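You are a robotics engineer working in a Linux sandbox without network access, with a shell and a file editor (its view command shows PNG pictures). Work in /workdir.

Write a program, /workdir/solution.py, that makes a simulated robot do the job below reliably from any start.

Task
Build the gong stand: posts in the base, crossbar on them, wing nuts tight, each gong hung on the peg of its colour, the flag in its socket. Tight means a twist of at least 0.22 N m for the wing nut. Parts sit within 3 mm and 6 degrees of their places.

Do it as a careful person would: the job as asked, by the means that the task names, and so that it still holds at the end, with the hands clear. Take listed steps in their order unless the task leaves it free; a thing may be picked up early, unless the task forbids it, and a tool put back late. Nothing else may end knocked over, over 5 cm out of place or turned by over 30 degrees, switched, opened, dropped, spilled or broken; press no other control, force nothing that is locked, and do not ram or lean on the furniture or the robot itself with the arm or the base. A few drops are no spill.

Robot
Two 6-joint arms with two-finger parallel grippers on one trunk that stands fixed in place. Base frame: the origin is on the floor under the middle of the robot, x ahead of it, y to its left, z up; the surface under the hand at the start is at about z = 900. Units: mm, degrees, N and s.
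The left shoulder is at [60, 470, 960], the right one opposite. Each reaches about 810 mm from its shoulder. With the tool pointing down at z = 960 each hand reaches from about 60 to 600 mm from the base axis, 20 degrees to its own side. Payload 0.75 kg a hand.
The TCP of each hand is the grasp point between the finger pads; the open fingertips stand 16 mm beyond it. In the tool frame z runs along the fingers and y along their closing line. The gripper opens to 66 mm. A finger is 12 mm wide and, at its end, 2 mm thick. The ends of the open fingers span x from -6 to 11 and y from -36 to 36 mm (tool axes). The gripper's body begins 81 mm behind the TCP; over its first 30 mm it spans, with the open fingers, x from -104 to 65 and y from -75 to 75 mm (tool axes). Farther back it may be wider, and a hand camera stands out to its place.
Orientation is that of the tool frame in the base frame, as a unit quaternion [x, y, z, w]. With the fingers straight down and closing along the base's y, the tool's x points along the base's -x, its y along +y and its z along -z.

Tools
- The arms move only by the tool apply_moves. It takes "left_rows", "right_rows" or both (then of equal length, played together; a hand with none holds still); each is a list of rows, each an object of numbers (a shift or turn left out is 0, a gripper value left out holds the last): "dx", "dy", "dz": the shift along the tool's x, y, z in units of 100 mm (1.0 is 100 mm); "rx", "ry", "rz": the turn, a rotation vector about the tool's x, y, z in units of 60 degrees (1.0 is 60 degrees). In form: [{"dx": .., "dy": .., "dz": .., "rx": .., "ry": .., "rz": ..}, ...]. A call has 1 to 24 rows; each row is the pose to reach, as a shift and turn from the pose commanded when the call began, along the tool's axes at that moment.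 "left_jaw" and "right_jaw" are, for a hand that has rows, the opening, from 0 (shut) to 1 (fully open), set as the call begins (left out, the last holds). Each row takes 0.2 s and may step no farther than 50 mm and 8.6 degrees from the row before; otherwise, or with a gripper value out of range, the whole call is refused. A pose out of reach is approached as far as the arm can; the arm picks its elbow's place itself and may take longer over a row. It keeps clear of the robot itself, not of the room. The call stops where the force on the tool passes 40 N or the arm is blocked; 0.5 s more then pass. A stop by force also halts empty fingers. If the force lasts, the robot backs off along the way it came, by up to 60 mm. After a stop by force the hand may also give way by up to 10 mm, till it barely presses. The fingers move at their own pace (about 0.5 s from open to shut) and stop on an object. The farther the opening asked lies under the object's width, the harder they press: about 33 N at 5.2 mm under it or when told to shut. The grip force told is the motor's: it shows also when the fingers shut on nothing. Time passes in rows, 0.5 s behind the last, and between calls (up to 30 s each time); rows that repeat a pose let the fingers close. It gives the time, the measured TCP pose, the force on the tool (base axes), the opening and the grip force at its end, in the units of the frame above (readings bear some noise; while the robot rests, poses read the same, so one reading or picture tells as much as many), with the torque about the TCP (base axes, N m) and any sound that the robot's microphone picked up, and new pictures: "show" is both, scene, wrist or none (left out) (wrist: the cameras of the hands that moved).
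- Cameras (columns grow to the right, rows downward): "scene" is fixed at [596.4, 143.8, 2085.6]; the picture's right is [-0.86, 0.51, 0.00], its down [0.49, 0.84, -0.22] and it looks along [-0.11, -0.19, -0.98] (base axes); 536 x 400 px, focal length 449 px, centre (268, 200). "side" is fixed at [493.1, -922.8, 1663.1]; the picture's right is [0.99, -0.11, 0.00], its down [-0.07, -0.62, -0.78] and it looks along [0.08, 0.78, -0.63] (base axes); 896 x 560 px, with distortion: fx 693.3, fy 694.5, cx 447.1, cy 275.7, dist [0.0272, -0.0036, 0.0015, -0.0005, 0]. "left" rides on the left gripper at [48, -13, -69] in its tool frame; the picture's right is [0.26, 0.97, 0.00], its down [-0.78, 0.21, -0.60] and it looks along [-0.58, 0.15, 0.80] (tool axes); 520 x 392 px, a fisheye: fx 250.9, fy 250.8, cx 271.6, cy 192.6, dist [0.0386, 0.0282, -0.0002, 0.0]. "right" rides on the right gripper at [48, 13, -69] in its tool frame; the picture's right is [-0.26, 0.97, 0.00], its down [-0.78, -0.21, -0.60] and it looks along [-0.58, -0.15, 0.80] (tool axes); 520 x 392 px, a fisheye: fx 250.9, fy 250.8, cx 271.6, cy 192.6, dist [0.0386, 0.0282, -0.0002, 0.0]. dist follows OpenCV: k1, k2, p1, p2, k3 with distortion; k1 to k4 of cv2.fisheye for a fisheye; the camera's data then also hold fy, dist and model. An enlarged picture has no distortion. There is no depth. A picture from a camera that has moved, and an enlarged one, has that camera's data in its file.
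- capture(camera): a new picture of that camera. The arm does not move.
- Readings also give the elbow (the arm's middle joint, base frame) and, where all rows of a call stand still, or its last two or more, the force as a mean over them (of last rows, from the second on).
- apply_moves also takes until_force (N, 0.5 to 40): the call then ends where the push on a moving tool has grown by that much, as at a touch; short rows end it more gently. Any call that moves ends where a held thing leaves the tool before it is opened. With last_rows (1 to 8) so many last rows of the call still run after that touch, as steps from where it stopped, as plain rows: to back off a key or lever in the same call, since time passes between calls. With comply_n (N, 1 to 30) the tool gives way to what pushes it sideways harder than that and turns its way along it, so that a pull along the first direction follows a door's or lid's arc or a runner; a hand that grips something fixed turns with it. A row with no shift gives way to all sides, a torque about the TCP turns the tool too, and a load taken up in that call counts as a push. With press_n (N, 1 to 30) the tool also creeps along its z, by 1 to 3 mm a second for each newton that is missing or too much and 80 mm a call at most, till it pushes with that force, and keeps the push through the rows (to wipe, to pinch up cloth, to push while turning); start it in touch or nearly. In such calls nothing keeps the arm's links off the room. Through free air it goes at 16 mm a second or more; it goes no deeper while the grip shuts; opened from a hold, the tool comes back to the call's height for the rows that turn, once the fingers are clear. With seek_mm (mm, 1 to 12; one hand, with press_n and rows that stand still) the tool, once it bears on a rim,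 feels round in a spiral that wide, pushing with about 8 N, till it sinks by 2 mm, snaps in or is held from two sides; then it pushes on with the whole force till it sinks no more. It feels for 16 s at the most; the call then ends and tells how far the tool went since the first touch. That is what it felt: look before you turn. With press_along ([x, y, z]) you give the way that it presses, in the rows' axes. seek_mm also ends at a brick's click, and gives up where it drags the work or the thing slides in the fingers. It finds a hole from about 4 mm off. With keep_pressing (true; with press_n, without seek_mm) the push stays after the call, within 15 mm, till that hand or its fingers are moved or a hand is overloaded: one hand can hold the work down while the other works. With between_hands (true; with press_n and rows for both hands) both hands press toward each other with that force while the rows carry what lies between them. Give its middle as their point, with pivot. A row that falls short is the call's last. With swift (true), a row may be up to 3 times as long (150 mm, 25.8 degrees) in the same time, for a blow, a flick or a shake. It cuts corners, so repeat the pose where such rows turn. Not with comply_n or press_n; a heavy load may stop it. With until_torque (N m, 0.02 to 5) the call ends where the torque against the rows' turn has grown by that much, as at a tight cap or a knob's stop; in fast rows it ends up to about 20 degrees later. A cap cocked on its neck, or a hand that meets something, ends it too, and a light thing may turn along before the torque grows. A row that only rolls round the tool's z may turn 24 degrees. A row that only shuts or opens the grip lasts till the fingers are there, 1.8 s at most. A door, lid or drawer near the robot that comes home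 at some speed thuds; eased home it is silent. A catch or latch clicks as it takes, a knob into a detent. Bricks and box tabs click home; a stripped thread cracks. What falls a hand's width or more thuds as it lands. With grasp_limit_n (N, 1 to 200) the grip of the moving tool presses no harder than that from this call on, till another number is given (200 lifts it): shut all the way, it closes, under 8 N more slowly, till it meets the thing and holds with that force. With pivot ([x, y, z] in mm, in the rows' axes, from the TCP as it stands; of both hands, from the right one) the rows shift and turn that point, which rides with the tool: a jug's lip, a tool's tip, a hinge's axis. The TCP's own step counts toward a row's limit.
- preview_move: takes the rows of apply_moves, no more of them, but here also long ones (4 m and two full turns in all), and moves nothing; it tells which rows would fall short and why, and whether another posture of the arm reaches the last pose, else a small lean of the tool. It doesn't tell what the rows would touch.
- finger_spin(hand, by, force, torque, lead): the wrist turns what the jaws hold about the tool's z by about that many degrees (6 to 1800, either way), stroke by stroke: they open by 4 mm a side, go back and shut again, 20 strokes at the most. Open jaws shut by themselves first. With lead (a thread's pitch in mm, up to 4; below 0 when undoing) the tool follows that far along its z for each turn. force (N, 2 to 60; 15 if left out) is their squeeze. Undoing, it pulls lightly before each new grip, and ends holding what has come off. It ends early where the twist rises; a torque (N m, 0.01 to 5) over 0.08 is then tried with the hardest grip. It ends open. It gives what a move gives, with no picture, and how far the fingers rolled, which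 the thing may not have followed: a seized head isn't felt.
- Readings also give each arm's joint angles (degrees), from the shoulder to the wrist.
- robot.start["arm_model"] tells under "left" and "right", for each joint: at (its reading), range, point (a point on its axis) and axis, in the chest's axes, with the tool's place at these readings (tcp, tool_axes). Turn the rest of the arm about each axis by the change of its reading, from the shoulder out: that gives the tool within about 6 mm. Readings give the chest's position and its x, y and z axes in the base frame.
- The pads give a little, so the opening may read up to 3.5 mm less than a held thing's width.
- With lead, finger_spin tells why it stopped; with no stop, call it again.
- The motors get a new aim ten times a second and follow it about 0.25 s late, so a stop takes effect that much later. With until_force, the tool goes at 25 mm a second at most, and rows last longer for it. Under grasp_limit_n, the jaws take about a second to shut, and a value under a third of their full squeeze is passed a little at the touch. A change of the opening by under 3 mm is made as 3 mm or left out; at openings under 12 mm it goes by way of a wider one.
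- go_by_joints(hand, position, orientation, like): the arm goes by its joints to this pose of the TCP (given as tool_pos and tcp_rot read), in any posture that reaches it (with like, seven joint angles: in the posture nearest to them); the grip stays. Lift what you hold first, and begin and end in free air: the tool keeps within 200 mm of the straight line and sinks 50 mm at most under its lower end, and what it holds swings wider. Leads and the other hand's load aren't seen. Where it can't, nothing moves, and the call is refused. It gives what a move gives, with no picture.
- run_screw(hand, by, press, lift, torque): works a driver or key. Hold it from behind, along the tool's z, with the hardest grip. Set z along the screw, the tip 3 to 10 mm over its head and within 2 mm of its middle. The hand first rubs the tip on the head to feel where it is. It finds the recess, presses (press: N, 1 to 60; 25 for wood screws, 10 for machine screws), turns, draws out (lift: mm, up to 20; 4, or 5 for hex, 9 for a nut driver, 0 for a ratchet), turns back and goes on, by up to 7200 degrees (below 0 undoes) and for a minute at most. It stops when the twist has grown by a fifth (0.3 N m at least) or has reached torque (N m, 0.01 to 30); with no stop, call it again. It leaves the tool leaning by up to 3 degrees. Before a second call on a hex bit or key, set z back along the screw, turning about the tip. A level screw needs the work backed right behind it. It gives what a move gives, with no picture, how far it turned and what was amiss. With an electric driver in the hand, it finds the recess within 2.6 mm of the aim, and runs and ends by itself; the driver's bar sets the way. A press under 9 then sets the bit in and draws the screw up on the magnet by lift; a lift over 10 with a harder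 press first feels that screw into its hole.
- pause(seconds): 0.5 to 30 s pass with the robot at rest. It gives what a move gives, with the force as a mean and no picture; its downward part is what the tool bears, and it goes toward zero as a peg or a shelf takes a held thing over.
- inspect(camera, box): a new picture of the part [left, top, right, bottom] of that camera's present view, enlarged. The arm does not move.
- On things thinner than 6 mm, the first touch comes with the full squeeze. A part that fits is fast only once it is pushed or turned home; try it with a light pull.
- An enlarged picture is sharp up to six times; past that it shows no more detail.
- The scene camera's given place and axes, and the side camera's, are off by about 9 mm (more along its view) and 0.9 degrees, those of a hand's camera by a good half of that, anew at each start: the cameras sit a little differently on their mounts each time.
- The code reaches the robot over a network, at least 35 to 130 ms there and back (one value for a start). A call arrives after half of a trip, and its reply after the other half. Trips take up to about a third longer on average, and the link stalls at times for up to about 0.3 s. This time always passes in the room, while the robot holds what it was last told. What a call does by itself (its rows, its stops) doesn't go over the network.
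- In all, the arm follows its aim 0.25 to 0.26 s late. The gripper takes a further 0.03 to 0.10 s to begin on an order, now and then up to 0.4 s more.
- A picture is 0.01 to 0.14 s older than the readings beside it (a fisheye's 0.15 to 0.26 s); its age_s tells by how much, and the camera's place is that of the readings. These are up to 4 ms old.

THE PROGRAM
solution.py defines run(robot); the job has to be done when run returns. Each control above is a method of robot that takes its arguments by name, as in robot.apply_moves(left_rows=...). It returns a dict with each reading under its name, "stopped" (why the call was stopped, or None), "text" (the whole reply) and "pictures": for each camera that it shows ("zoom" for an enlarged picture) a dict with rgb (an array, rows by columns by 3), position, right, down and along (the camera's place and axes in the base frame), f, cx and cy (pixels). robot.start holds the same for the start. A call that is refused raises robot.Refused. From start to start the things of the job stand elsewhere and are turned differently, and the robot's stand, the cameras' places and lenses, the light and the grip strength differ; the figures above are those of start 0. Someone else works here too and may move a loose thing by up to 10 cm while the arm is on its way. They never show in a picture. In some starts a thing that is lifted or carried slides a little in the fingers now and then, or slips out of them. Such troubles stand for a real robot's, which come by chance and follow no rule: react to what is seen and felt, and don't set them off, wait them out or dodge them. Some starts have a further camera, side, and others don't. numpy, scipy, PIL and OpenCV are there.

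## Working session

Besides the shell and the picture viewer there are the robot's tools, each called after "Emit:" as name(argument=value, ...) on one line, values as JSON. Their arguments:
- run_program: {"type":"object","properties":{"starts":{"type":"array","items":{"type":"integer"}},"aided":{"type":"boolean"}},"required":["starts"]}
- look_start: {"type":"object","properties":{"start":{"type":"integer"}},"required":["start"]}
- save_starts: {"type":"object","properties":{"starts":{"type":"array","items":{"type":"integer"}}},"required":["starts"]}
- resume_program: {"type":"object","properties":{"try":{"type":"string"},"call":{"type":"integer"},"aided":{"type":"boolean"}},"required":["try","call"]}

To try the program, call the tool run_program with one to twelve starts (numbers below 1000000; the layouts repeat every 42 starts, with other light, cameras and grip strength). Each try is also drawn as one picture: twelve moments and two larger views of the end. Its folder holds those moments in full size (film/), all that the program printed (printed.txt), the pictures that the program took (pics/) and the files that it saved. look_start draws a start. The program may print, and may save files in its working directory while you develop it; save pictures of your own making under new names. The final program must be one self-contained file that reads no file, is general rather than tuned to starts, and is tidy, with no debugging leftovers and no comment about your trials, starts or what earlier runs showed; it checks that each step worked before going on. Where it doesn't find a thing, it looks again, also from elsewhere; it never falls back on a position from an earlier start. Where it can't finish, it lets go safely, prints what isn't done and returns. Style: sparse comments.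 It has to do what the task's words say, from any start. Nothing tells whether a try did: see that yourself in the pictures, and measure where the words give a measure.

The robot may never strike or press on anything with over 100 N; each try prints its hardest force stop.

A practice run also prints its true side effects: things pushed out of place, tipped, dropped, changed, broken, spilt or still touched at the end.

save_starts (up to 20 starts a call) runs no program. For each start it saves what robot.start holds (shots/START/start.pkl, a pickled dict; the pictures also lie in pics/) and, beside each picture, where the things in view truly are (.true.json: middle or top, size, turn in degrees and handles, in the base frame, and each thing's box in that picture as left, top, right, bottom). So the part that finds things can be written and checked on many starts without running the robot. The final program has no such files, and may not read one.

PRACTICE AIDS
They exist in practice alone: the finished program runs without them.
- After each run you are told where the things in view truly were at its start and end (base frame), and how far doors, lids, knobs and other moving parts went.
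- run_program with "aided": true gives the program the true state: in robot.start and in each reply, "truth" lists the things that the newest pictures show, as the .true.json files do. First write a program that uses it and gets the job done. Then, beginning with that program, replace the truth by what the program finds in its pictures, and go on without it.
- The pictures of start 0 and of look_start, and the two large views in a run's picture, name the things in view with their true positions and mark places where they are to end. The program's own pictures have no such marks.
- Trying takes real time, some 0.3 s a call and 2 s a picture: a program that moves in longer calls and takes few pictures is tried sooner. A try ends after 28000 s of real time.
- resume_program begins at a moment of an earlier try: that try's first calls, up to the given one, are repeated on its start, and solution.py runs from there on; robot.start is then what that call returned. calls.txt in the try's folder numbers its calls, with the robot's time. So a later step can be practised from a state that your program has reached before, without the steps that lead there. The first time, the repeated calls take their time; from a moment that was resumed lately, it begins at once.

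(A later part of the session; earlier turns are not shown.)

```bash
cd /workdir; cat src/s60_handle.py
```

```text
# ---------------------------------------------------------------- looking, picking and passing

Hold = collections.namedtuple("Hold", "cost arm grip q W play", defaults=(PLAY,))


def joint_cost(a, b):
    return np.abs(a - b) @ (1, 1, 1, .5, .5, .3) / 100


def park(arm, ask_way=True):
    q, other = np.array([25.0 * arm.side, -14, 96, 0, 95, 0]), arm.world.other(arm)
    try:
        if np.abs(arm.q - q).max() > 4:
            arm.travel(q)
    except NoWay:
        if other.held or not ask_way:
            raise
        park(other, False)
        arm.travel(q)


def go(arm, q):
    """Travels there; the other arm makes room if it has to."""
    other = arm.world.other(arm)
    if not other.held and arm.gaps(q, other.boxes(), arm.width, arm.load())[0] < 14:
        park(other)
    try:
        arm.travel(q)
    except NoWay:
        if other.held:
            raise
        park(other)
        arm.travel(q)


def vantage(arm, points, distances, cost_of, keep_off=(), count=4000):
    """A posture from which the arm's camera sees the points; cost_of rates ways from them to the camera and joints."""
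    world, point = arm.world, points.mean(0)
    ways = unit(RNG.normal(size=(count, 3)) + unit(arm.stand[:3, 3] + 400 * Z - point))
    sight = unit(np.array([-.2, .06 * arm.side, 1]) + RNG.normal(size=(count, 3)) * .08)
    spin = RNG.normal(size=(count, 3))
    bases = [np.stack([z, unit(np.cross(z, y)), unit(np.cross(z, np.cross(z, y)))], -1)
             for z, y in ((-ways, spin), (sight, Y))]
    W = np.tile(np.eye(4), (count, 1, 1))
    W[:, :3, :3] = bases[0] @ bases[1].swapaxes(1, 2)
    eyes = point + ways * RNG.uniform(*distances, (count, 1))
    W[:, :3, 3] = eyes - W[:, :3, :3] @ arm.camera.T[:3, 3]
    both, margin = arm.solve(W)
    k, branch = np.nonzero((margin > 3) & (W[:, 0, 3, None] > 190))
    q = both[k, branch]
    cost = cost_of(ways[k], q) + joint_cost(q, arm.q)
    boxes, screens = sum(world.obstacles(arm), list(keep_off)), world.screens(arm.name)
    screens = [(shape, T) for shape, T in screens if norm(T[:3, 3] - arm.W[:3, 3]) > 40]
    order = np.argsort(cost)[:300]
    best, least = None, np.inf
    for i in order[arm.gaps(q[order], boxes, arm.width, arm.load()) > 14][:25]:
        hidden = np.any([shape.hides(at(inv(T), eyes[k[i]]), at(inv(T), points), -1) for shape, T in screens], 0)
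        if cost[i] + 10 * hidden.mean() < least:
            best, least = q[i], cost[i] + 10 * hidden.mean()
    if best is None:
        raise NoWay("no place for the %s camera" % arm.name)
    return best


def calibrate(arm, marks):
    """Learns how the camera sits and how the joints' zeros are off; tells whether the pictures then agree."""
    world, shots = arm.world, []
    still = world.base, world.bar, world.gong_holder, world.post_holder
    for mark in marks:
        def cost_of(ways, q):
            fresh = [np.linalg.norm((q - seen) * (1, 1, 1, 1, 1, .4), axis=1) for seen, _, _ in shots]
            return 30 * np.maximum(.6 - ways[:, 2], 0) - np.min(fresh + [np.full(len(q), 100)], 0) / 20

        go(arm, vantage(arm, mark[None], (200, 300) if shots else (260, 340), cost_of))
        view = world.picture(arm.name)
        shots.append((arm.q, arm.reply, view))
        world.observe(view, arm.name, *still, slack=(3, 1), least=.37)
        for thing in still:
            world.observe(view, arm.name, thing, least=.55)
    # Only the fingers stay dark through all the pictures.
    fingers, brightest = copy.copy(view), np.max([view.image for _, _, view in shots], 0)
    fingers.maps, fingers.image = {}, np.maximum(brightest, .5 * np.median(brightest))
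    fingers.rgb = fingers.image.astype(np.uint8)
    if not world.observe(fingers, arm.name, arm.tool, slack=(3, .1), least=.7):
        return False
    agreeing = 0
    for _, reply, view in shots:
        arm.take_readings(reply)
        verdicts = [world.observe(view, arm.name, thing, least=.55) for thing in still]
        agreeing += verdicts.count(True) >= max(1, verdicts.count(False))
        view.maps.clear()
    return agreeing >= len(shots) - 1


def reaches(arm, tools, way, back=40):
    """The arm's joints at tool poses, backed off from them and moved along the way; and how awkward that is."""
    moved = tools.copy()
    moved[..., :3, 3] += way
    both, margin = arm.solve(np.stack([tools, backed(tools, back), moved], -3))
    margin, both = np.minimum(margin.min(-2), 40 - np.ptp(both, axis=-3).max(-1)), both.swapaxes(-2, -3)
    cost = 12 / (1 + np.abs(margin) / 4) + joint_cost(both[..., 0, :], arm.q) / 2
    return both, np.where(margin > 0, cost, np.inf)


def holds(arm, poses, way, grips, boxes, play, suits=lambda W: 0):
    """The grips with which an arm can have a thing at one of the poses, move it along the way, and come or go empty."""
    if not grips:
        return []
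    tools = np.array(poses) @ np.array([grip.T for grip in grips])[:, None]
    both, costs = reaches(arm, tools, way)
    both = both.reshape(len(grips), -1, 3, 6)
    blind = 8 * np.maximum(-tools[..., :3, 0] @ unit(way), 0)
    costs = (costs + (blind + [suits(W) for W in poses])[..., None]).reshape(len(grips), -1)
    widths, found = np.array([grip.width for grip in grips]), {}
    for rank, choice in enumerate(costs.argsort(1).T[:16]):
        wanted = np.isfinite(costs[np.arange(len(grips)), choice])
        wanted &= [rank < 3 or k not in found for k in range(len(grips))]
        for width in set(widths[wanted]):
            i = np.flatnonzero(wanted & (widths == width))
            gap = np.full(len(i), np.inf)
            for mix, room in (((1, 0, 0), play), ((.7, .3, 0), play), ((0, 1, 0), play), ((0, 0, 1), 0)):
                free = gap > .5
                gap[free] = np.minimum(gap[free], arm.gaps(mix @ both[i[free], choice[i[free]]], boxes, width + room))
            for k, g in zip(i[gap > .5], gap[gap > .5]):
                hold = Hold(costs[k, choice[k]] + 14 / (1 + g) + grips[k].cost, arm, grips[k], both[k, choice[k], 0],
                            poses[choice[k] // 2], play)
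                found[k] = min(hold, found.get(k, hold), key=COST)
    return sorted(found.values(), key=COST)


def can_share(first, second, room):
    """Whether two hands can hold a thing at once, the second coming in and the first going off."""
    return first.T[:3, 2] @ second.T[:3, 2] < .3 and all(
        hand_cloud(round(a.width + PLAY)).gaps([backed(a.T, d) for d in (0, 20, 45)],
                                               placed_boxes(hand_boxes(b.width), b.T)).min() > room
        for a, b in ((first, second), (second, first)))


def meeting(thing, giver, given, taker, taken, boxes, count=600):
    """Joints of both arms for passing a thing low over the bench, or None."""
    world = giver.world
    across = unit(given.T[:3, 2] - taken.T[:3, 2])
    R = (Rotation.from_rotvec(RNG.normal(size=(count, 3)) * .45).as_matrix() @ frame(-giver.side * Y, X)
         @ turns(2, RNG.uniform(0, 360, count)) @ frame(across, RNG.normal(size=3)).T)
    spot = world.base.centre + RNG.uniform((-170, -130, 60), (10, 130, 290), (count, 3))
    W = np.tile(np.eye(4), (count, 1, 1))
    W[:, :3, :3], W[:, :3, 3] = R, spot - R @ thing.kind.centre
    cost, joints = (spot[:, 2] - world.table) / 60 + np.maximum(80 - world.inland(spot), 0) / 15, []
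    for arm, grip in ((giver, given), (taker, taken)):
        both, costs = reaches(arm, W @ grip.T, 5 * Z, 60)
        cost = cost + costs.min(1)
        joints.append(both[np.arange(count), costs.argmin(1)])
    for order in np.array_split(np.argsort(cost)[:np.isfinite(cost).sum()], 6):
        order = order[thing.kind.cloud.gaps(W[order], boxes) > 14]
        for arm, grip, q in ((giver, given, joints[0]), (taker, taken, joints[1])):
            for k in (0, 1):
                order = order[arm.gaps(q[order, k], boxes, grip.width + PLAY) > 12]
        if len(order):
            return joints[0][order[0], 0], joints[1][order[0], 0]
    return None


def free_spots(world, thing, boxes, count=2500):
    """Poses in which a thing could lie on the bench, and how cramped it is there."""
    spots = RNG.uniform((230, -330, world.table + 2), (world.base.centre[0] + 60, 330, world.table + 2), (count, 3))
    poses = np.tile(np.eye(4), (count, 1, 1))
    poses[:, :3, :3], poses[:, :3, 3] = turns(2, RNG.uniform(0, 360, count)), spots
    rests = [T for T in thing.kind.rests if abs(T[2, 2] - thing.kind.rests[0][2, 2]) < .1]
    poses = poses @ max(rests, key=lambda T: T[2, :3] @ thing.W[2, :3])
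    room = np.min([box_distance(at(inv(T), spots), half) for T, half in boxes[1:]] + [world.inland(spots) - 15], 0)
    good = np.flatnonzero(room > 12)
    good = good[thing.kind.cloud.gaps(poses[good], boxes[1:]) > 8]
    return poses[good], np.maximum(60 - room[good], 0) / 3


def relay(world, thing, starts, ends, boxes):
    """A first hold, and one to lay the thing down so that it can be taken up in a grip that ends the job."""
    poses, cramped = free_spots(world, thing, boxes)
    groups, total = [], cramped
    for group in (starts, ends):
        group = [h for h in group if len(poses) and
                 hand_cloud(round(h.grip.width + PLAY)).gaps(poses[0] @ h.grip.T, boxes[:1])[0] > 2][:24]
        if not group:
            return None
        total = total + np.min([h.cost + reaches(h.arm, poses @ h.grip.T, 30 * Z)[1].min(1) for h in group], 0)
        groups.append(group)
    options = []
    for k in np.argsort(total)[:min(40, np.isfinite(total).sum())]:
        downs, ups = ([(h.cost + there.cost, h, there) for arm in world.arms for there in
                       holds(arm, [poses[k]], 30 * Z, [h.grip for h in group if h.arm is arm], boxes, PLAY)
                       for h in group if h.arm is arm and h.grip is there.grip] for group in groups)
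        options += [(cost + min(map(COST, ups)) + cramped[k], a, b) for cost, a, b in downs if ups]
        if len(options) > 8:
            break
    return min(options, key=COST)[1:] if options else None


def plan(world, thing, goals, way, lift, suits, play):
    """The hold of a thing where it is now, and the next: at a goal, in the other hand or on a free spot."""
    boxes, kind = world.fixed_boxes([thing]), thing.kind
    holder = next((arm for arm in world.arms if arm.held is thing), None)
    if holder:
        starts = [Hold(0.0, holder, Grip(inv(thing.W) @ holder.W, holder.grip.width), holder.q, thing.W)]
    else:
        starts = [h for arm in world.arms for h in holds(arm, [thing.W], lift, kind.grips, boxes, play)]
    ends = [h for arm in world.arms for h in
            holds(arm, goals, way, kind.grips + [h.grip for h in starts if arm is holder], boxes, 6, suits)]
    starts, ends = sorted(starts, key=COST), sorted(ends, key=COST)
    chains = [(a.cost + b.cost - a.grip.cost, a, b) for a in starts for b in ends
              if a.arm is b.arm and a.grip is b.grip]
    passable, room = kind.size > 50, 3.5 + 2 * thing.fumbled
    first_room = room - 1.5 * bool(holder)
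    chains += [(a.cost + b.cost + 25, a, b) for a in starts for b in ends
               if passable and a.arm is not b.arm and a.grip.T[:3, 2] @ b.grip.T[:3, 2] < .3]
    for _, a, b in sorted(chains, key=COST)[:1500]:
        if a.arm is b.arm or (can_share(a.grip, b.grip, first_room)
                              and meeting(thing, a.arm, a.grip, b.arm, b.grip, boxes)):
            return a, b
    for a, b in sorted(itertools.product(starts[:8], ends[:8]), key=lambda pair: pair[0].cost + pair[1].cost):
        helper = world.other(a.arm)
        for grip in kind.grips if a.arm is b.arm and passable else ():
            if (grip.cost < 10 and can_share(a.grip, grip, first_room) and can_share(grip, b.grip, room)
                    and meeting(thing, a.arm, a.grip, helper, grip, boxes)
                    and meeting(thing, helper, grip, b.arm, b.grip, boxes)):
                return a, Hold(0.0, helper, grip, None, None)
    return relay(world, thing, starts, ends, boxes)


def close_on(arm, thing, grip):
    """Comes the last way in, shuts the fingers and checks that the thing is between them."""
    world = arm.world
    arm.line(backed(thing.W @ grip.T, 22))
    arm.settle(backed(thing.W @ grip.T, 22), 1.5)
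    if world.look(arm.name, [thing])[0] is False:
        arm.line(backed(arm.W, 30))
        raise Lost(thing)
    W = thing.W @ grip.T
    arm.line(W, 6)
    arm.settle(W, .9, tries=4)
    if grip.skims and hand_cloud(round(arm.width)).gaps(W, world.fixed_boxes([thing]))[0] < 2.5:
        arm.line(shifted(W, -1.5 * Z), touching=True)
    opening = arm.width
    arm.set_jaw(0)
    if not -grip.yields < arm.width - grip.width < 2.5:
        arm.set_jaw(opening)
        arm.line(backed(arm.W, 40))
        raise Lost(thing)
    arm.grip = grip._replace(width=arm.width)


def reach_for(hold, thing):
    arm, grip = hold.arm, hold.grip
    arm.set_jaw(grip.width + hold.play)
    go(arm, arm.nearest(backed(thing.W @ grip.T, 40), hold.q))
    if not any(arm.world.look(arm.name, [thing], slacks=[(2, 3)])):
        raise Lost(thing)
    close_on(arm, thing, grip)


def take_over(arm, thing):
    """From now on the thing rides in this hand, centred between its pads."""
    pinch = arm.W @ pose((4.5, 0, 10))
    thing.attach(arm.tool)
    thing.loosen((.4, 1, .4, 2, 1.5, 2), pinch)
    rest = arm.W @ inv(arm.grip.T)
    arm.world.beliefs.tell(Marker(thing, inv(rest) @ pinch), arm.tool, pinch, (9, .3, 9, 2.5, 30, 2.5))
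    arm.held, thing.mounted = thing, False


def pick(hold, thing, lift):
    arm, support = hold.arm, thing.parent
    reach_for(hold, thing)
    take_over(arm, thing)
    arm.line(shifted(arm.W, lift), 6, touching=True)
    if support:
        support.loosen((1, 1, 0, 0, 0, .7))
    check_held(arm)


def check_held(arm):
    """Measures anew how the thing sits in the fingers, as it may have slid."""
    world, thing = arm.world, arm.held
    for slide in (1.5, 4, 8):
        thing.loosen(slide * np.array([1, .05, 1, .3, 2, .3]), arm.W @ pose((4.5, 0, 10)))
        if world.look(arm.name, [thing], slacks=[(1, 1)])[0] is not False:
            return
    if not world.look("scene", [thing])[0]:
        raise Slipped(arm)


def let_go(arm, clear=45):
    thing, arm.held = arm.held, None
    if thing.parent is arm.tool:
        thing.attach(None)
    arm.set_jaw(arm.width + 10)
    with contextlib.suppress(NoWay):
        arm.line(backed(arm.W, clear))


def put_down(hold):
    arm = hold.arm
    thing, world = arm.held, arm.world
    go(arm, arm.nearest(shifted(hold.W, 30 * Z) @ inv(thing.W) @ arm.W, hold.q))
    check_held(arm)
    W = hold.W @ inv(thing.W) @ arm.W
    arm.line(W, 6)
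    arm.settle(W, 1.2, tries=3)
    let_go(arm)
    thing.loosen((2, 2, 2, 4, 4, 4), pose(thing.centre))
    world.lay(thing)
    if not world.look(arm.name, [thing])[0]:
        raise Lost(thing)


def shed(arm):
    """Empties a hand whose hold can't be trusted; what is still in it and not in its seat goes to a free spot."""
    world, thing = arm.world, arm.held
    if arm.width > 2 and not (thing.place and thing.in_place()):
        arm.grip = arm.grip._replace(width=arm.width)
        boxes, inside = world.fixed_boxes(), inv(arm.W) @ thing.W
        spots, cramped = free_spots(world, thing, boxes)
        for spot in spots[np.argsort(cramped + np.linalg.norm(spots[:, :3, 3] - arm.W[:3, 3], axis=1) / 30)[:60]]:
            W = pose(spot[:3, 3], frame(unit(spot[:3, 3] - arm.stand[:3, 3]) - 2 * Z, arm.W[:3, 1]))
            W[2, 3] += world.table + 6 - min(at(W @ inside, thing.kind.points)[:, 2].min(), W[2, 3] - 25)
            found = holds(arm, [W @ inside], 30 * Z, [arm.grip._replace(T=inv(inside))], boxes, PLAY)
            if found:
                go(arm, arm.nearest(shifted(W, 30 * Z), found[0].q))
                arm.line(W, 6)
                break
    thing.found = False
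    let_go(arm, 30)


def pass_to(taker, grip, thing):
    world = taker.world
    giver = world.other(taker)
    given = giver.grip._replace(T=inv(thing.W) @ giver.W)
    joints = meeting(thing, giver, given, taker, grip, world.fixed_boxes(), 3000)
    if not joints:
        raise Trouble("no room to pass the %s" % thing.name)
    if taker.gaps(taker.q, giver.boxes(joints[0]), taker.width)[0] < 14:
        park(taker)
    go(giver, joints[0])
    check_held(giver)
    taker.set_jaw(grip.width + PLAY)
    taker.travel(taker.nearest(backed(thing.W @ grip.T, 60), joints[1]))
    world.look(taker.name, [thing], slacks=[(2, 2), (4, 4)])
    try:
        close_on(taker, thing, grip)
    except Lost:
        thing.fumbled += 1
        raise Trouble("the %s hand missed the %s" % (taker.name, thing.name))
    take_over(taker, thing)
    let_go(giver, 55)
    check_held(taker)


def pushes(world, thing, boxes):
    """Shifts along the bench that are free for a thing, and how cramped it would lie after them."""
    shifts = np.array([length * rot(Z, a) @ X for a in range(0, 360, 15) for length in (30, 50, 75)])
    sweep = np.array([[shifted(thing.W, share * shift + 2 * Z) for share in (.25, .5, .75, 1)] for shift in shifts])
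    need = min(thing.kind.cloud.gaps(shifted(thing.W, 2 * Z), boxes)[0] - .7, 1)
    ends = thing.centre + shifts
    free = (thing.kind.cloud.gaps(sweep, boxes).reshape(-1, 4).min(1) > need) & (
        world.inland(ends) > min(world.inland(thing.centre) + 5, 25))
    room = np.min([box_distance(at(inv(T), ends + up * Z), half) for T, half in boxes for up in (50, 110)], 0)
    cost = (np.maximum(60 - world.inland(ends), 0) - room.clip(max=120)) / 3
    cost -= thing.kind.cloud.gaps(sweep[:, -1], boxes)
    return shifts[free], cost[free]


def rake(world, thing, count=20000):
    """Draws a thing that no grip reaches into the open: the fingertips push it from behind, or bear on it if flat."""
    boxes, points = world.fixed_boxes([thing]), at(thing.W, thing.kind.points)
    shifts, cramped = pushes(world, thing, boxes[1:])
    floor, height, options = points[:, 2].min(), np.ptp(points[:, 2]), []
    for arm, width, on_top in itertools.product(world.arms, (0, 14), {False, height < 12}) if len(shifts) else ():
        k = RNG.integers(len(shifts), size=count)
        ahead, W = unit(shifts[k]), np.tile(np.eye(4), (count, 1, 1))
        lean, towards, roll = RNG.uniform((0, 0, 0), (55, 360, 360), (count, 3)).T
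        W[:, :3, :3] = turns(2, towards) @ turns(1, 180 - lean) @ turns(2, roll)
        tips = box_points((-.3, 9.4), (-width / 2 - 2.6, width / 2 + 2.6), [16]) @ W[:, :3, :3].swapaxes(1, 2)
        lowest = tips[np.arange(count), tips[..., 2].argmin(1)]
        if on_top:
            face = points[points[:, 2] > floor + height / 2]
            W[:, :3, 3] = .7 * face[RNG.integers(len(face), size=count)] + .3 * face.mean(0) - lowest + Z
        else:
            W[:, :3, 3] = thing.centre - ahead * RNG.uniform(6, thing.kind.size / 2 + 10, (count, 1)) - tips.mean(1)
            W[:, 2, 3] = floor + np.clip(height / 3 - 1, .3, 4) - lowest[:, 2]
        cost = cramped[k] + 6 * on_top + lean / 10 + np.ptp(tips[..., 2], axis=1) + 5 * (not width)
        cost += 6 * np.abs((W[:, :3, 1] * ahead).sum(1))
        both, costs = reaches(arm, W, shifts[k])
        cost, q = cost + costs.min(1), both[np.arange(count), costs.argmin(1)]
        for order in np.array_split(np.argsort(cost)[:np.isfinite(cost).sum()], 12):
            if not on_top:
                gap = hand_cloud(width).gaps(W[order], thing.boxes)
                order = order[(gap > 2) & (gap < 7)]
                order = order[arm.gaps(q[order, 1], thing.boxes, width) > 2]
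            for mix in ((1, 0, 0), (0, 0, 1), (.5, 0, .5), (0, 1, 0)):
                order = order[arm.gaps(mix @ q[order], boxes, width) > .5]
            if len(order):
                i = order[0]
                options.append((cost[i], arm, width, q[i, 0], inv(thing.W) @ W[i], shifts[k[i]], on_top))
                break
    if not options:
        return False
    _, arm, width, q, T, shift, on_top = min(options, key=COST)
    arm.set_jaw(width)
    go(arm, arm.nearest(backed(thing.W @ T, 40), q))
    arm.line(backed(thing.W @ T, 22))
    world.look(arm.name, [thing])
    W = thing.W @ T
    arm.line(W, 6)
    arm.settle(W, .9, tries=4)
    W = shifted(W, -Z * (5 if on_top else 1.5 * (height < 8)))
    arm.line(W, touching=True)
    arm.line(shifted(W, shift), 6, W, touching=True)
    thing.put(shifted(thing.W, shift), 6 * [5])
    arm.line(backed(shifted(arm.W, 4 * Z - 4 * unit(shift)), 30), touching=True)
    return True


def stand_moves(world, post, farthest):
    """Free moves of the stand by a post, each a slide along it and a turn about its other end, with their effort."""
    base = world.base
    far = at(base.W, at(inv(base.W), post.W[:3, 3]) * (-1, 1, 1))
    boxes = world.fixed_boxes([thing for thing in world.things if thing.rides_on(base)])[1:]
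    need = min(base.kind.cloud.gaps(base.W, boxes)[0] - 1, 5)
    for turn, slide in itertools.product(range(-20, 21, 2), range(-farthest, farthest + 1, 10)):
        way = [twist(share * np.r_[slide * base.W[:3, 0], 0, 0, turn], far) for share in np.linspace(.2, 1, 5)]
        if base.kind.cloud.gaps([move @ base.W for move in way], boxes).min() > need:
            yield 2 * abs(turn) + abs(slide), way[-1]


def drag_stand(arm, post, move):
    """Moves the stand by a grip low on a post; tells whether there is such a grip."""
    world, base, handle = arm.world, arm.world.base, post.centre
    grips = [grip for grip in post.kind.grips if at(grip.T, (4.5, 0, 9))[2] < 70]
    found = holds(arm, [post.W], at(move, handle) - handle, grips, world.fixed_boxes([post]), PLAY)
    if not found:
        return False
    reach_for(min(found, key=lambda h: h.cost + at(h.grip.T, (4.5, 0, 9))[2] / 3), post)
    start = arm.W
    arm.play(arm.path_through([between(start, move @ start, t) for t in eased(12)]), touching=True)
    arm.set_jaw(arm.width + PLAY)
    base.T = twist(untwist(arm.W @ inv(start), handle) * (1, 1, 0, 0, 0, 1), handle) @ base.T
    base.loosen((3, 3, 0, 0, 0, 3), pose(handle))
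    arm.line(backed(arm.W, 45))
    world.jostle()
    if not world.sight(base, ("scene", arm.name)):
        raise Lost(base)
    if world.bar.mounted:
        world.look("scene", [world.bar])
    world.look(arm.name, [base, post])
    return True


def make_room(world, thing, lift):
    """Slides the stand away from a thing that lies too close beside it for a hand; tells whether that can be done."""
    stand, options = [other for other in world.things if other.found and other.rides_on(world.base)], []
    beside = (np.abs(at(inv(world.base.W), thing.centre)) > world.base.kind.points.max(0))[:2].any()
    for arm in world.arms if beside else ():
        wanted = holds(arm, [thing.W], lift, thing.kind.grips, world.fixed_boxes([thing] + stand), PLAY)[:50]
        for post in (post for post in world.posts if post.mounted and wanted):
            for effort, move in stand_moves(world, post, 80):
                moved = [b for part in stand for b in placed_boxes(part.boxes, move)]
                gaps = arm.gaps(np.array([h.q for h in wanted]), moved, max(h.grip.width for h in wanted) + PLAY)
                away = max((at(move, post.centre) - post.centre)[0], 0)
                if gaps.max() > 6:
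                    options.append((effort + 2 * away - 2 * np.sort(gaps.clip(0))[-4:].sum(), post, move))
    return any(drag_stand(arm, post, move) for _, post, move in sorted(options, key=COST)[:40]
               for arm in sorted(world.arms, key=lambda arm: norm(post.centre - arm.stand[:3, 3])))


def move_out(world, thing, lift):
    """Where no plan serves, a loose thing is taken in any grip and let go on a free spot, or else got into the open."""
    if thing.parent is None:
        boxes = world.fixed_boxes([thing])
        found = [h for arm in world.arms for h in holds(arm, [thing.W], lift, thing.kind.grips, boxes, PLAY / 2)]
        if found:
            pick(min(found, key=COST), thing, lift)
        elif not rake(world, thing) and not make_room(world, thing, lift):
            raise Trouble("no hand gets at the %s" % thing.name)
    for arm in world.arms:
        if arm.held:
            shed(arm)


def bring(world, thing, goals, way, lift, suits=lambda W: 0):
    """Gets a thing into a hand that can put it at one of the goals; returns that hold."""
    for _ in range(7):
        pair = (plan(world, thing, goals, way, lift, suits, PLAY)
                or plan(world, thing, goals, way, lift, suits, PLAY / 2))
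        if not pair:
            if world.trim_clutter():
                continue
            move_out(world, thing, lift)
            raise Lost(thing)
        now, then = pair
        if now.arm.held is not thing:
            pick(now, thing, lift)
        elif then.arm is not now.arm:
            pass_to(then.arm, then.grip, thing)
        elif any(then.W is goal for goal in goals):
            return then
        else:
            put_down(then)
    raise Trouble("the %s can't be brought to its place" % thing.name)
```

```bash
cd /workdir; cat src/s35_world.py; cat src/s80_job.py
```

```text
# ---------------------------------------------------------------- what is known of the world

def carry(T, pivot):
    """Turns a twist in T's own axes into one in the world's axes about the pivot."""
    R = T[:3, :3]
    return np.block([[R, np.radians(skew(T[:3, 3] - pivot) @ R)], [0 * R, R]])


class Beliefs:
    """A Kalman filter over the errors of all frames: cameras, arms and things."""

    def __init__(self):
        self.frames, self.cov = [], np.zeros((0, 0))

    def saved(self):
        return self.cov.copy(), [dict(vars(frame_)) for frame_ in self.frames]

    def restore(self, saved):
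        self.cov = saved[0].copy()
        for frame_, state in zip(self.frames, saved[1]):
            vars(frame_).update(state)

    def effect(self, a, b, pivot):
        return a.effect(pivot) - (b.effect(pivot) if b else 0)

    def spread(self, a, b, pivot):
        H = self.effect(a, b, pivot)
        return H @ self.cov @ H.T

    def doubt(self, a, b, pivot, ignore=0 * Z):
        """The largest spread of a point of a against b, and its way; one way may be left out."""
        across = np.eye(3) - np.outer(ignore, ignore)
        sizes, axes = np.linalg.eigh(across @ self.spread(a, b, pivot)[:3, :3] @ across)
        return float(np.sqrt(sizes[-1])), axes[:, -1]

    def learn(self, a, b, pivot, rows, values, noise, gate=np.inf):
        """Takes in that rows times a's twist against b equals the values, unless that is too much of a surprise."""
        H = rows @ self.effect(a, b, pivot)
        link = self.cov @ H.T
        weigh = np.linalg.inv(H @ link + noise)
        if values @ weigh @ values > gate:
            return False
        self.cov = self.cov - link @ weigh @ link.T
        self.cov = (self.cov + self.cov.T) / 2
        errors = link @ weigh @ values
        for frame_ in self.frames:
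            frame_.nudge(errors[frame_.slot])
        return True

    def tell(self, a, b, W, sigmas, gate=np.inf):
        """Takes in that a lies at W against b, to within sigmas along and about W's axes."""
        rows = np.linalg.inv(carry(W, W[:3, 3]))
        return self.learn(a, b, W[:3, 3], rows, rows @ untwist(W @ inv(a.W), W[:3, 3]),
                          np.diag(np.square(sigmas)), gate)


class Frame:
    def __init__(self, beliefs, T, sigmas, parent=None):
        self.beliefs, self.T, self.parent = beliefs, T, parent
        self.slot = slice(len(beliefs.cov), len(beliefs.cov) + 6)
        beliefs.cov = np.pad(beliefs.cov, (0, 6))
        beliefs.cov[self.slot, self.slot] = np.diag(np.square(sigmas))
        beliefs.frames.append(self)

    @property
    def W(self):
        return self.parent.W @ self.T if self.parent else self.T

    def own_effect(self, pivot):
        return carry(self.W, pivot)

    def effect(self, pivot):
        H = self.parent.effect(pivot) if self.parent else np.zeros((6, len(self.beliefs.cov)))
        H[:, self.slot] += self.own_effect(pivot)
        return H

    def nudge(self, d):
        self.T = self.T @ twist(d, 0 * Z)

    def fade(self, keep):
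        self.beliefs.cov[self.slot] *= keep
        self.beliefs.cov[:, self.slot] *= keep

    def loosen(self, sigmas, about=None):
        """Adds doubt along and about the axes of a world pose, or the frame's own."""
        about = self.W if about is None else about
        A = np.linalg.solve(carry(self.W, about[:3, 3]), carry(about, about[:3, 3]))
        self.beliefs.cov[self.slot, self.slot] += (A * np.square(sigmas)) @ A.T

    def attach(self, parent):
        W, A = self.W, np.eye(len(self.beliefs.cov))
        A[self.slot] = np.linalg.solve(carry(W, W[:3, 3]), self.beliefs.effect(self, parent, W[:3, 3]))
        self.beliefs.cov = A @ self.beliefs.cov @ A.T
        self.parent, self.T = parent, inv(parent.W) @ W if parent else W

    def put(self, W, sigmas, parent=None, about=None):
        self.parent, self.T = parent, inv(parent.W) @ W if parent else W
        self.fade(0)
        self.loosen(sigmas, about)

    def rides_on(self, other):
        return self is other or (self.parent is not None and self.parent.rides_on(other))


class Marker:
    """A pose that is fixed on a frame."""

    def __init__(self, on, T):
        self.W, self.effect = on.W @ T, on.effect


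class Joints(Frame):
    """The pose that the joint readings give, with the errors of their zeros."""

    def __init__(self, beliefs, chain, parent):
        super().__init__(beliefs, np.eye(4), (1, 1, 1, 2.5, 2.5, 2.5), parent)
        self.chain, self.read, self.offset = chain, np.zeros(6), np.zeros(6)

    def own_effect(self, pivot):
        return carry(self.W, pivot) @ self.chain.jacobian(self.read + self.offset)

    def nudge(self, d):
        self.offset = self.offset + d
        self.T = self.chain.tool(self.read + self.offset)
# ---------------------------------------------------------------- finding things again

def clear_view(world):
    for arm in world.arms:
        if not arm.held:
            park(arm)


def aim_camera(world, points, distances, cost_of):
    """Turns the camera of the nearest empty hand that can do so on the points; gives its name, or None."""
    for arm in sorted(world.arms, key=lambda arm: norm(points[0] - arm.stand[:3, 3])):
        try:
            if not arm.held:
                go(arm, vantage(arm, points, distances, cost_of))
                return arm.name
        except NoWay:
            continue
    return None


def second_look(world, thing):
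    """Whether a hand's camera finds a thing, looking across the way in which its place is least sure."""
    blind = world.beliefs.doubt(thing, world.base, thing.centre)[1]
    flat = thing.W[:3, 1] * (thing in world.gongs.values())
    camera = aim_camera(world, at(thing.W, thing.kind.points[::7]), (170, 300), lambda ways, _: (
        4 * (ways @ blind) ** 2 + 5 * (ways[:, 2] - .5) ** 2 + 9 * np.maximum(norm(flat) / 2 - np.abs(ways @ flat), 0)))
    if thing.kind.rolls and thing.parent:
        world.spin(thing, camera or "scene")
    return world.sight(thing, [camera or "scene"])


def surveys(world, last):
    """Views of the bench from above, then by the hands' cameras, beginning where a thing was last."""
    yield Survey(world)
    spots = box_points((340, 500), (-380, -130, 130, 380), [world.table])
    if last is not None:
        spots = np.r_[[np.r_[last[:2], world.table]], spots[np.linalg.norm(spots - last, axis=1).argsort()]]
    for spot in spots:
        camera = aim_camera(world, spot + box_points((-40, 0, 40), (-40, 0, 40), [5]), (260, 400),
                            lambda ways, _: -10 * ways[:, 2])
        if camera:
            yield Survey(world, camera)


def hunt(world, thing, clue):
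    """Looks at a spot from two more sides, and believes the thing there if one pose of it fits all the pictures."""
    kind, spot, clues, side = thing.kind, clue.spot, [clue], 0 * Z
    for _ in range(2):
        camera = aim_camera(world, spot + box_points((-20, 0, 20), (-20, 0, 20), (0, 12)),
                            np.add((160, 240), kind.size / 2),
                            lambda ways, _: 8 * (ways[:, 2] - .6) ** 2 + 6 * np.abs(ways @ side))
        view = camera and world.picture(camera, spot[None], kind.size / 2 + 35)
        if not view or view.dist is not None:
            return False
        clues.append(Clue(view, kind, spot, world.screens(camera)))
        side = unit((view.T[:3, 3] - spot) * (1, 1, 0))
    quality, W = best_pose(clues, world.table)
    alike = [V for V in W @ np.array(turned(0 * Z, 90)) if kind.apart(at(V, kind.points), W) < .5]
    W = max(alike, key=lambda V: V[2, 1])
    twins = [other for other in world.things if other.found and other.kind is kind]
    if quality < .4 or any(kind.apart(twin.centre[None], W) < 3 for twin in twins):
        return False
    thing.put(W, (1.5, 1.5, 1.5, 3, 3, 3), world.cameras[camera], pose(at(W, kind.centre)))
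    thing.attach(None)
    thing.found = True
    return world.observe(view, camera, thing) is not False


def sightings(world, thing, last):
    """Tries one likely place for a thing after another; yields whether it seems to be there."""
    tried = []
    for survey in surveys(world, last):
        if last is None or thing.kind.size > 150:
            yield survey.find(thing, last)
            continue
        for clue in survey.clues(thing, last, tried)[:4 if survey.camera == "scene" else 2]:
            tried.append(clue.spot)
            yield hunt(world, thing, clue)


def locate(world, thing, last=None):
    """Finds a thing on the bench; one that can be gripped is then looked at from close by."""
    before, fixture = thing.W, thing.found and not thing.kind.grips
    thing.found = fixture
    for seen in sightings(world, thing, last):
        if seen and (not thing.kind.grips
                     or second_look(world, thing) and (world.lay(thing) or second_look(world, thing))):
            world.clutter = [b for b in world.clutter if thing.kind.cloud.gaps(thing.W, [b])[0] > 0]
            thing.mounted = False
            return
        thing.put(before, (5, 5, .5, .5, .5, 3))
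        thing.found = fixture
    raise Trouble("the %s is nowhere to be seen" % thing.name)


def is_at(world, thing, parent, T):
    """Whether a thing is in its seat or its holder, which may have been moved."""
    carrier, before = world.base if parent.rides_on(world.base) else parent, thing.W
    stood_there = thing.parent is parent
    if not stood_there:
        thing.put(parent.W @ T, (1, 1, 2, 3, 3, 8), parent)
    thing.found = True
    if world.sight(carrier, ["scene"]) and second_look(world, thing):
        return True
    if stood_there:
        locate(world, carrier, carrier.centre)
        if second_look(world, thing):
            return True
        before = thing.W
    thing.put(before, 6 * [1])
    thing.found = False
    return False


def is_pinned(world, thing):
    """Whether what has been built since keeps a thing from leaving its seat."""
    if thing in world.posts:
        return world.bar.mounted
    return any(nut.mounted for nut in world.nuts) if thing is world.bar else thing in world.threaded


def refind(world, thing):
    """Looks for a thing that has gone astray: in its seat and its holder, then on the bench."""
    pinned = is_pinned(world, thing)
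    haunts = [haunt[:2] for haunt in (thing.place, not pinned and thing.home) if haunt]
    haunts.sort(key=lambda haunt: norm(at(haunt[0].W @ haunt[1], thing.kind.centre) - thing.centre))
    clear_view(world)
    if not any(is_at(world, thing, *haunt) for haunt in haunts):
        if pinned:
            thing.put(thing.place.parent.W @ thing.place.T, 6 * [1], thing.place.parent)
            thing.found = True
        else:
            locate(world, thing, thing.centre)
    thing.mounted = pinned or bool(thing.place) and thing.in_place()
    if thing.mounted:
        thing.attach(thing.place.parent)


# ---------------------------------------------------------------- the job

Step = collections.namedtuple("Step", "name thing do tightens", defaults=(False,))
TRIES = 9


def fill_holders(world, survey):
    """Believes the posts, the flag and the gongs into their holders, as the pictures show them."""
    holder, things = world.post_holder, (*world.posts, world.flag)
    layouts = [[pose(R=rot(Z, a)) @ pose((x, 0, 5)) for x in (-50, 0, 50)] for a in (0, 180)]
    view = world.picture("scene", at(holder.W, box_points((-90, 90), (-20, 20), (0, 140))))
    fits = [Fit(view, [(thing.kind.shape, holder.W @ T) for thing, T in zip(things, layout)],
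                np.diag([2, 2, 2, .5, .5, .5]), holder.centre, world.screens("scene")) for layout in layouts]
    for thing, T in zip(things, layouts[int(fits[1].quality > fits[0].quality)]):
        thing.put(holder.W @ T, (.5, .5, .3, 1.5, 1.5, 3), holder)
        thing.found, thing.home = True, (holder, T)
    holder = world.gong_holder
    plates = [at(holder.W @ T, box_points((-9, 9), (-2, 2), (15, 55))) for T in GONG_SLOTS]
    for gong, T in zip(map(world.gongs.get, survey.match_colours(plates)), GONG_SLOTS):
        gong.put(holder.W @ T, (.5, .3, .2, 1, .3, .7), holder)
        gong.found, gong.home = True, (holder, T)


def get_ready(world):
    def find(thing):
        if not survey.find(thing):
            locate(world, thing)

    world.clutter = [box((200, 1200), (-900, 900), (world.table, world.table + 160))]
    for arm in world.arms:
        arm.go_by_joints(arm.q - (0, 3, 0, 0, 0, 0))
    clear_view(world)
    survey = Survey(world)
    world.rim = survey.outline()
    for thing in (world.base, world.gong_holder, world.post_holder):
        find(thing)
    fill_holders(world, survey)
    find(world.bar)
    collars = [at(world.bar.W, box_points((x - 4, x + 4), (-18, -11), (10, 13))) for x in PEGS]
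    world.pegs = dict(zip(survey.match_colours(collars), PEGS))
    world.clutter = survey.clutter()
    for arm, holder in zip(world.arms, sorted((world.gong_holder, world.post_holder), key=lambda h: -h.centre[1])):
        front, saved = world.base.centre - 40 * X, world.beliefs.saved()
        middle = (front + holder.centre) / 2
        for _ in range(3):
            world.beliefs.restore(saved)
            for each in world.arms:
                each.take_readings(each.reply)
            if calibrate(arm, [front, middle, front, middle, middle, holder.centre]):
                break
        park(arm)
    for nut in world.nuts:
        find(nut)
    world.first, world.clutter = survey, survey.clutter()
    world.rim = np.r_[survey.outline(), [(1, 0, -world.base.centre[0] - 35)]]


def stages_of(world):
    """The steps of the job; within a stage their order is free."""
    do = functools.partial
    pairs = list(zip(sorted(world.nuts, key=lambda nut: -nut.centre[1]), world.posts))
    return [[Step("a post in the base", post, do(set_post, world, post, x))
             for post, x in zip(world.posts, (-SPAN, SPAN))],
            [Step("the crossbar on the posts", world.bar, do(lay_bar, world))],
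            [Step("a wing nut on its stud", nut, do(start_nut, world, nut, post)) for nut, post in pairs],
            [Step("a wing nut tight", nut, do(tighten, world, nut, post), True) for nut, post in pairs],
            [Step("the %s on its peg" % gong.name, gong, do(hang_gong, world, colour))
             for colour, gong in sorted(world.gongs.items(), key=lambda item: item[1].centre[0])],
            [Step("the flag in its socket", world.flag, do(set_flag, world))]]


def undone(world, steps):
    return [step for step in steps
            if not (step.thing.found and step.thing.mounted) or step.tightens and step.thing not in world.tight]


def attempt(world, step, trouble, afresh):
    """Puts right what went wrong last, then does the step."""
    for arm in world.arms:
        if arm.held and (afresh or arm.held is not step.thing or isinstance(trouble, Slipped) and trouble.arm is arm):
            shed(arm)
    if isinstance(trouble, Lost):
        refind(world, trouble.thing)
    if not step.thing.found:
        refind(world, step.thing)
    if undone(world, [step]) and step.thing.mounted == step.tightens:
        step.do()


def look_over(world):
    """Checks that what was hung and stuck on the stand is still there."""
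    for half in (-1, 1):
        things = [thing for thing in (*world.gongs.values(), world.flag)
                  if (half * at(inv(world.bar.W), thing.W[:3, 3])[0] > -half * 5)]
        points = np.vstack([at(thing.W, thing.kind.points[::15]) for thing in things])
        front = unit(.4 * Z - world.bar.W[:3, 1])
        camera = aim_camera(world, points, (200, 330), lambda ways, _: -10 * ways @ front)
        for thing in things:
            thing.loosen((1, 1, 1, 2, 2, 3), thing.W @ pose(thing.place.tips[0]))
        for thing, seen in zip(things, world.look(camera or "scene", [world.bar] + things)[1:]):
            thing.found = bool(seen) and thing.in_place()


def build(world, stages):
    failures, trouble, checks = collections.defaultdict(list), None, 0
    while True:
        steps = next(filter(None, (undone(world, stage) for stage in stages)), None)
        if steps:
            step = min(steps, key=lambda step: len(failures[step]) // 3)
            if len(failures[step]) >= TRIES:
                raise failures[step][-1]
            try:
                trouble = attempt(world, step, trouble, len(failures[step]) % 3 == 0)
            except Exception as why:
                trouble = why
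                failures[step].append(why)
        elif checks < 2:
            look_over(world)
            checks += 1 if any(undone(world, stage) for stage in stages) else 2
        else:
            return


def withdraw(world):
    for arm, _ in itertools.product(world.arms, range(2)):
        try:
            if arm.held:
                shed(arm)
            park(arm)
        except Exception as trouble:
            print("The %s hand can't withdraw yet: %s." % (arm.name, trouble))


def run(robot):
    world, stages = World(robot), None
    try:
        get_ready(world)
        stages = stages_of(world)
        build(world, stages)
    except Exception as trouble:
        print("Gave up: %s." % trouble)
    withdraw(world)
    left = [step.name for stage in stages or stages_of(world) for step in undone(world, stage)]
    print("Not done: %s." % ", ".join(left) if left else "The gong stand is built.")
```

```bash
cd /workdir; grep -n "def look" -B2 -A45 src/s50_scene.py | head -150; grep -n "def observe" -A50 src/s50_scene.py | head -80
```

```text
181-        return True
182-
183:    def look(self, camera, things, points=None, margin=10.0, slacks=((1, 1), (3, 3))):
184-        """Observes things in one new picture, searching wider for those that aren't found at once."""
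185-        if points is None:
186-            points = np.vstack([at(thing.W, thing.kind.points) for thing in things])
187-        view = self.picture(camera, points, margin)
188-        verdicts = dict.fromkeys(things, view and False)
189-        for slack, thing in itertools.product(slacks, things):
190-            if verdicts[thing] is False:
191-                verdicts[thing] = self.observe(view, camera, thing, slack=slack)
192-        return list(verdicts.values())
193-
194-    def sight(self, thing, cameras):
195-        """Whether one of the cameras finds a thing near where it is believed."""
196-        return any([self.look(camera, [thing], margin=16, slacks=((1, 1), (3, 4), (6, 8)))[0] for camera in cameras])
197-
198-    def spin(self, thing, camera):
199-        """Believes a thing that is free to turn in its seat at the angle that fits a picture best."""
200-        view, others = self.picture(camera, at(thing.W, thing.kind.points)), self.screens(camera, [thing])
201-        spread = self.beliefs.spread(thing, self.cameras[camera], thing.centre) + np.diag([2, 2, 2, 2, 2, 100])
202-        if view:
203-            thing.T = thing.T @ max(turned(0 * Z, 30), key=lambda T: Fit(
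204-                view, [(thing.kind.shape, thing.W @ T)], spread, thing.centre, others).quality)
205-            thing.loosen((0, 0, 0, 0, 0, 15))
155:    def observe(self, view, camera, thing, *fellows, slack=(1.0, 1.0), least=.45):
156-        """Fits a thing in a picture and learns from it: True, False where it isn't there, None if out of sight."""
157-        eye, hand = self.cameras[camera], next((arm for arm in self.arms if arm.tool is thing), None)
158-        view.T, others = eye.W, self.screens(camera, (thing, *fellows))
159-        placed = fingers_at(hand.W, hand.width) if hand else [(t.kind.shape, t.W) for t in (thing, *fellows)]
160-        line = Outline(view, placed, others, 0 * Z)
161-        shown, extra = line.weight.sum(), np.repeat(slack, 3)
162-        if shown < 16:
163-            return None
164-        pivot = line.points.mean(0)
165-        spread = 1.5 * self.beliefs.spread(thing, eye, pivot) + np.diag(extra ** 2)
166-        # Gleams and threads drown the outline in a very close picture; few edges, or edges far off, may be chance.
167-        for view in dict.fromkeys((view, view.shrunk(int(view.scale(pivot) / 2.25)))):
168-            fit = Fit(view, placed, spread, pivot, others)
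169-            if shown > 12 + 3 * slack[0] and fit.quality > least + 1.5 / shown + .005 * fit.d @ fit.prior @ fit.d:
170-                break
171-        else:
172-            return False if shown > 24 else None
173-        rows, values = fit.measurement(view)
174-        noise = np.eye(len(rows)) + bool(fellows) * (rows * extra ** 2) @ rows.T
175-        if not self.beliefs.learn(thing, eye, pivot, rows, values, noise, 25):
176-            thing.loosen(6 * [.3] if hand else 1.5 * extra, pose(pivot))
177-            for arm in self.arms:
178-                if eye.rides_on(arm.tool) != thing.rides_on(arm.tool):
179-                    arm.tool.loosen(extra * np.repeat((1.5, .4), 3))
180-            return self.beliefs.learn(thing, eye, pivot, rows, values, noise, 40)
181-        return True
182-
183-    def look(self, camera, things, points=None, margin=10.0, slacks=((1, 1), (3, 3))):
184-        """Observes things in one new picture, searching wider for those that aren't found at once."""
185-        if points is None:
186-            points = np.vstack([at(thing.W, thing.kind.points) for thing in things])
187-        view = self.picture(camera, points, margin)
188-        verdicts = dict.fromkeys(things, view and False)
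189-        for slack, thing in itertools.product(slacks, things):
190-            if verdicts[thing] is False:
191-                verdicts[thing] = self.observe(view, camera, thing, slack=slack)
192-        return list(verdicts.values())
193-
194-    def sight(self, thing, cameras):
195-        """Whether one of the cameras finds a thing near where it is believed."""
196-        return any([self.look(camera, [thing], margin=16, slacks=((1, 1), (3, 4), (6, 8)))[0] for camera in cameras])
197-
198-    def spin(self, thing, camera):
199-        """Believes a thing that is free to turn in its seat at the angle that fits a picture best."""
200-        view, others = self.picture(camera, at(thing.W, thing.kind.points)), self.screens(camera, [thing])
201-        spread = self.beliefs.spread(thing, self.cameras[camera], thing.centre) + np.diag([2, 2, 2, 2, 2, 100])
202-        if view:
203-            thing.T = thing.T @ max(turned(0 * Z, 30), key=lambda T: Fit(
204-                view, [(thing.kind.shape, thing.W @ T)], spread, thing.centre, others).quality)
205-            thing.loosen((0, 0, 0, 0, 0, 15))
```

```bash
cd /workdir; grep -n -i "sticks" -B22 -A6 runs/045_start136/log.txt | cut -c1-190 | head -60
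```

```text
231-[208 361/468]   fit scene post q 0.74 sup 32 [-0.3  0.3  0.1 -0.4 -0.2 -0.2] sd [1.6 1.3 1.2 1.1 1.2 1.2]
232-[208 361/468]   fit scene crossbar q 0.81 sup 146 [ 0.3  0.1 -1.2 -0.7  0.6 -0.1] sd [1.5 1.1 2.4 1.6 1.3 1.2]
233-[209 361/469]   fit left post q 0.67 sup 52 [-0.1  0.   0.9  0.1  0.3 -0.2] sd [1.1 1.1 1.1 1.  1.1 1.2]
234-[209 361/470]   fit left crossbar q 0.64 sup 187 [-0.1 -0.1 -1.5 -0.7  0.1  0.1] sd [1.2 1.1 1.8 1.3 1.2 1. ]
235-[210 361/471]   fit right post q 0.60 sup 16 [-0.3  0.4 -0.6 -0.1 -0.2 -0. ] sd [1.5 1.9 1.1 1.2 1.1 1.2]
236-[210 361/471]   fit right crossbar q 0.69 sup 63 [ 0.2  0.9  1.2  0.3  0.9 -0.4] sd [1.1 1.1 1.2 1.  1.1 1. ]
237-[211 361/473]   fit scene post q 0.77 sup 18 [ 0.2 -0.4  0.   0.3  0.1  0.1] sd [1.1 1.1 1.3 1.1 1.  1.2]
238-[211 361/473]   fit scene crossbar q 0.84 sup 58 [ 0.3 -0.1 -0.2 -0.1  0.5  0.1] sd [1.1 1.  1.3 1.  1.1 1. ]
239-[212 361/475]   fit left post q 0.73 sup 37 [-0.2  0.   0.  -0.1  0.2  0.2] sd [1.1 1.1 1.1 1.  1.  1.2]
240-[212 361/475]   fit left crossbar q 0.59 sup 204 [-0.2  0.9 -0.   0.1 -0.3  0. ] sd [1.  1.1 1.1 1.  1.1 1. ]
241-[212 361/475] seat touched  [0.5 1.  0.4 0.3 1.  2.4] [-3.3 -3.5  4.3] doubt 0.3
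242-[218 371/488]   fit scene post q 0.70 sup 30 [-0.4  0.2  0.1 -0.3 -0.3 -0.2] sd [1.6 1.3 1.2 1.1 1.2 1.2]
243-[218 371/488]   fit scene crossbar q 0.82 sup 148 [ 0.3 -0.  -1.4 -0.8  0.4 -0.2] sd [1.5 1.2 2.4 1.6 1.3 1.2]
244-[219 371/489]   fit left post q 0.67 sup 52 [ 0.2  0.1  0.7  0.2  0.1 -0.1] sd [1.1 1.1 1.1 1.  1.1 1.2]
245-[219 371/490]   fit left crossbar q 0.64 sup 186 [ 0.1 -0.2 -1.3 -0.7 -0.2 -0. ] sd [1.1 1.1 1.8 1.3 1.2 1. ]
246-[220 371/491]   fit right post q 0.61 sup 16 [-0.2  1.5 -1.4 -0.7 -0.5  0. ] sd [1.5 1.9 1.1 1.2 1.1 1.2]
247-[220 371/491]   fit right crossbar q 0.70 sup 61 [ 0.2  0.9  1.5  0.   0.7 -0.4] sd [1.1 1.1 1.2 1.  1.2 1. ]
248-[221 371/492]   fit scene post q 0.82 sup 17 [ 0.2 -1.6  0.1  1.1  0.   0. ] sd [1.1 1.1 1.3 1.1 1.  1.2]
249-[221 371/492]   fit scene crossbar q 0.87 sup 54 [ 0.4  0.  -0.3 -0.1  0.5  0.1] sd [1.1 1.  1.3 1.  1.1 1. ]
250-[222 371/493]   fit left post q 0.69 sup 36 [-0.2  0.  -0.   0.1 -0.2  0.2] sd [1.1 1.1 1.1 1.  1.  1.2]
251-[222 371/494]   fit left crossbar q 0.58 sup 201 [-0.3  0.9 -0.5  0.3 -0.4 -0.1] sd [1.  1.1 1.1 1.  1.1 1. ]
252-[222 371/494] seat touched  [0.3 0.8 0.5 0.6 0.8 3.7] [-0.5 -2.8  4.6] doubt 0.3
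253:[223 375/497] TROUBLE Trouble the crossbar sticks push_home<lay_bar<attempt 
254-[223 375/497] STEP 2 the crossbar on the posts
255-[223 375/497] plan 0.1s crossbar ('right', 0.0, array([-0.2,  0. , -1. ]), array([16., -0., 16.])) ('right', 2.6, array([-0.2,  0. , -1. ]), array([16., -0., 16.]))
256-[225 377/500]   fit right crossbar q 0.72 sup 228 [-0.2 -0.3 -0.9 -0.6  0.1  0.1] sd [1.1 2.2 2.7 3.8 1.2 1.1]
257-[226 379/503] seat watch  [-1.1 -0.6 58.2  0.2 -0.5 60.4] [-2.6 -2.3 -4.3] doubt 0.7
258-[227 379/503]   fit scene post q 0.77 sup 62 [-0.4 -1.3 -0.1  1.  -0.  -0.2] sd [1.1 1.  1.1 1.  1.1 1.2]
259-[227 379/503]   fit scene crossbar q 0.82 sup 158 [-0.1  0.7  0.2  0.1  0.8  0.1] sd [1.2 1.2 1.6 1.1 1.2 1. ]
```

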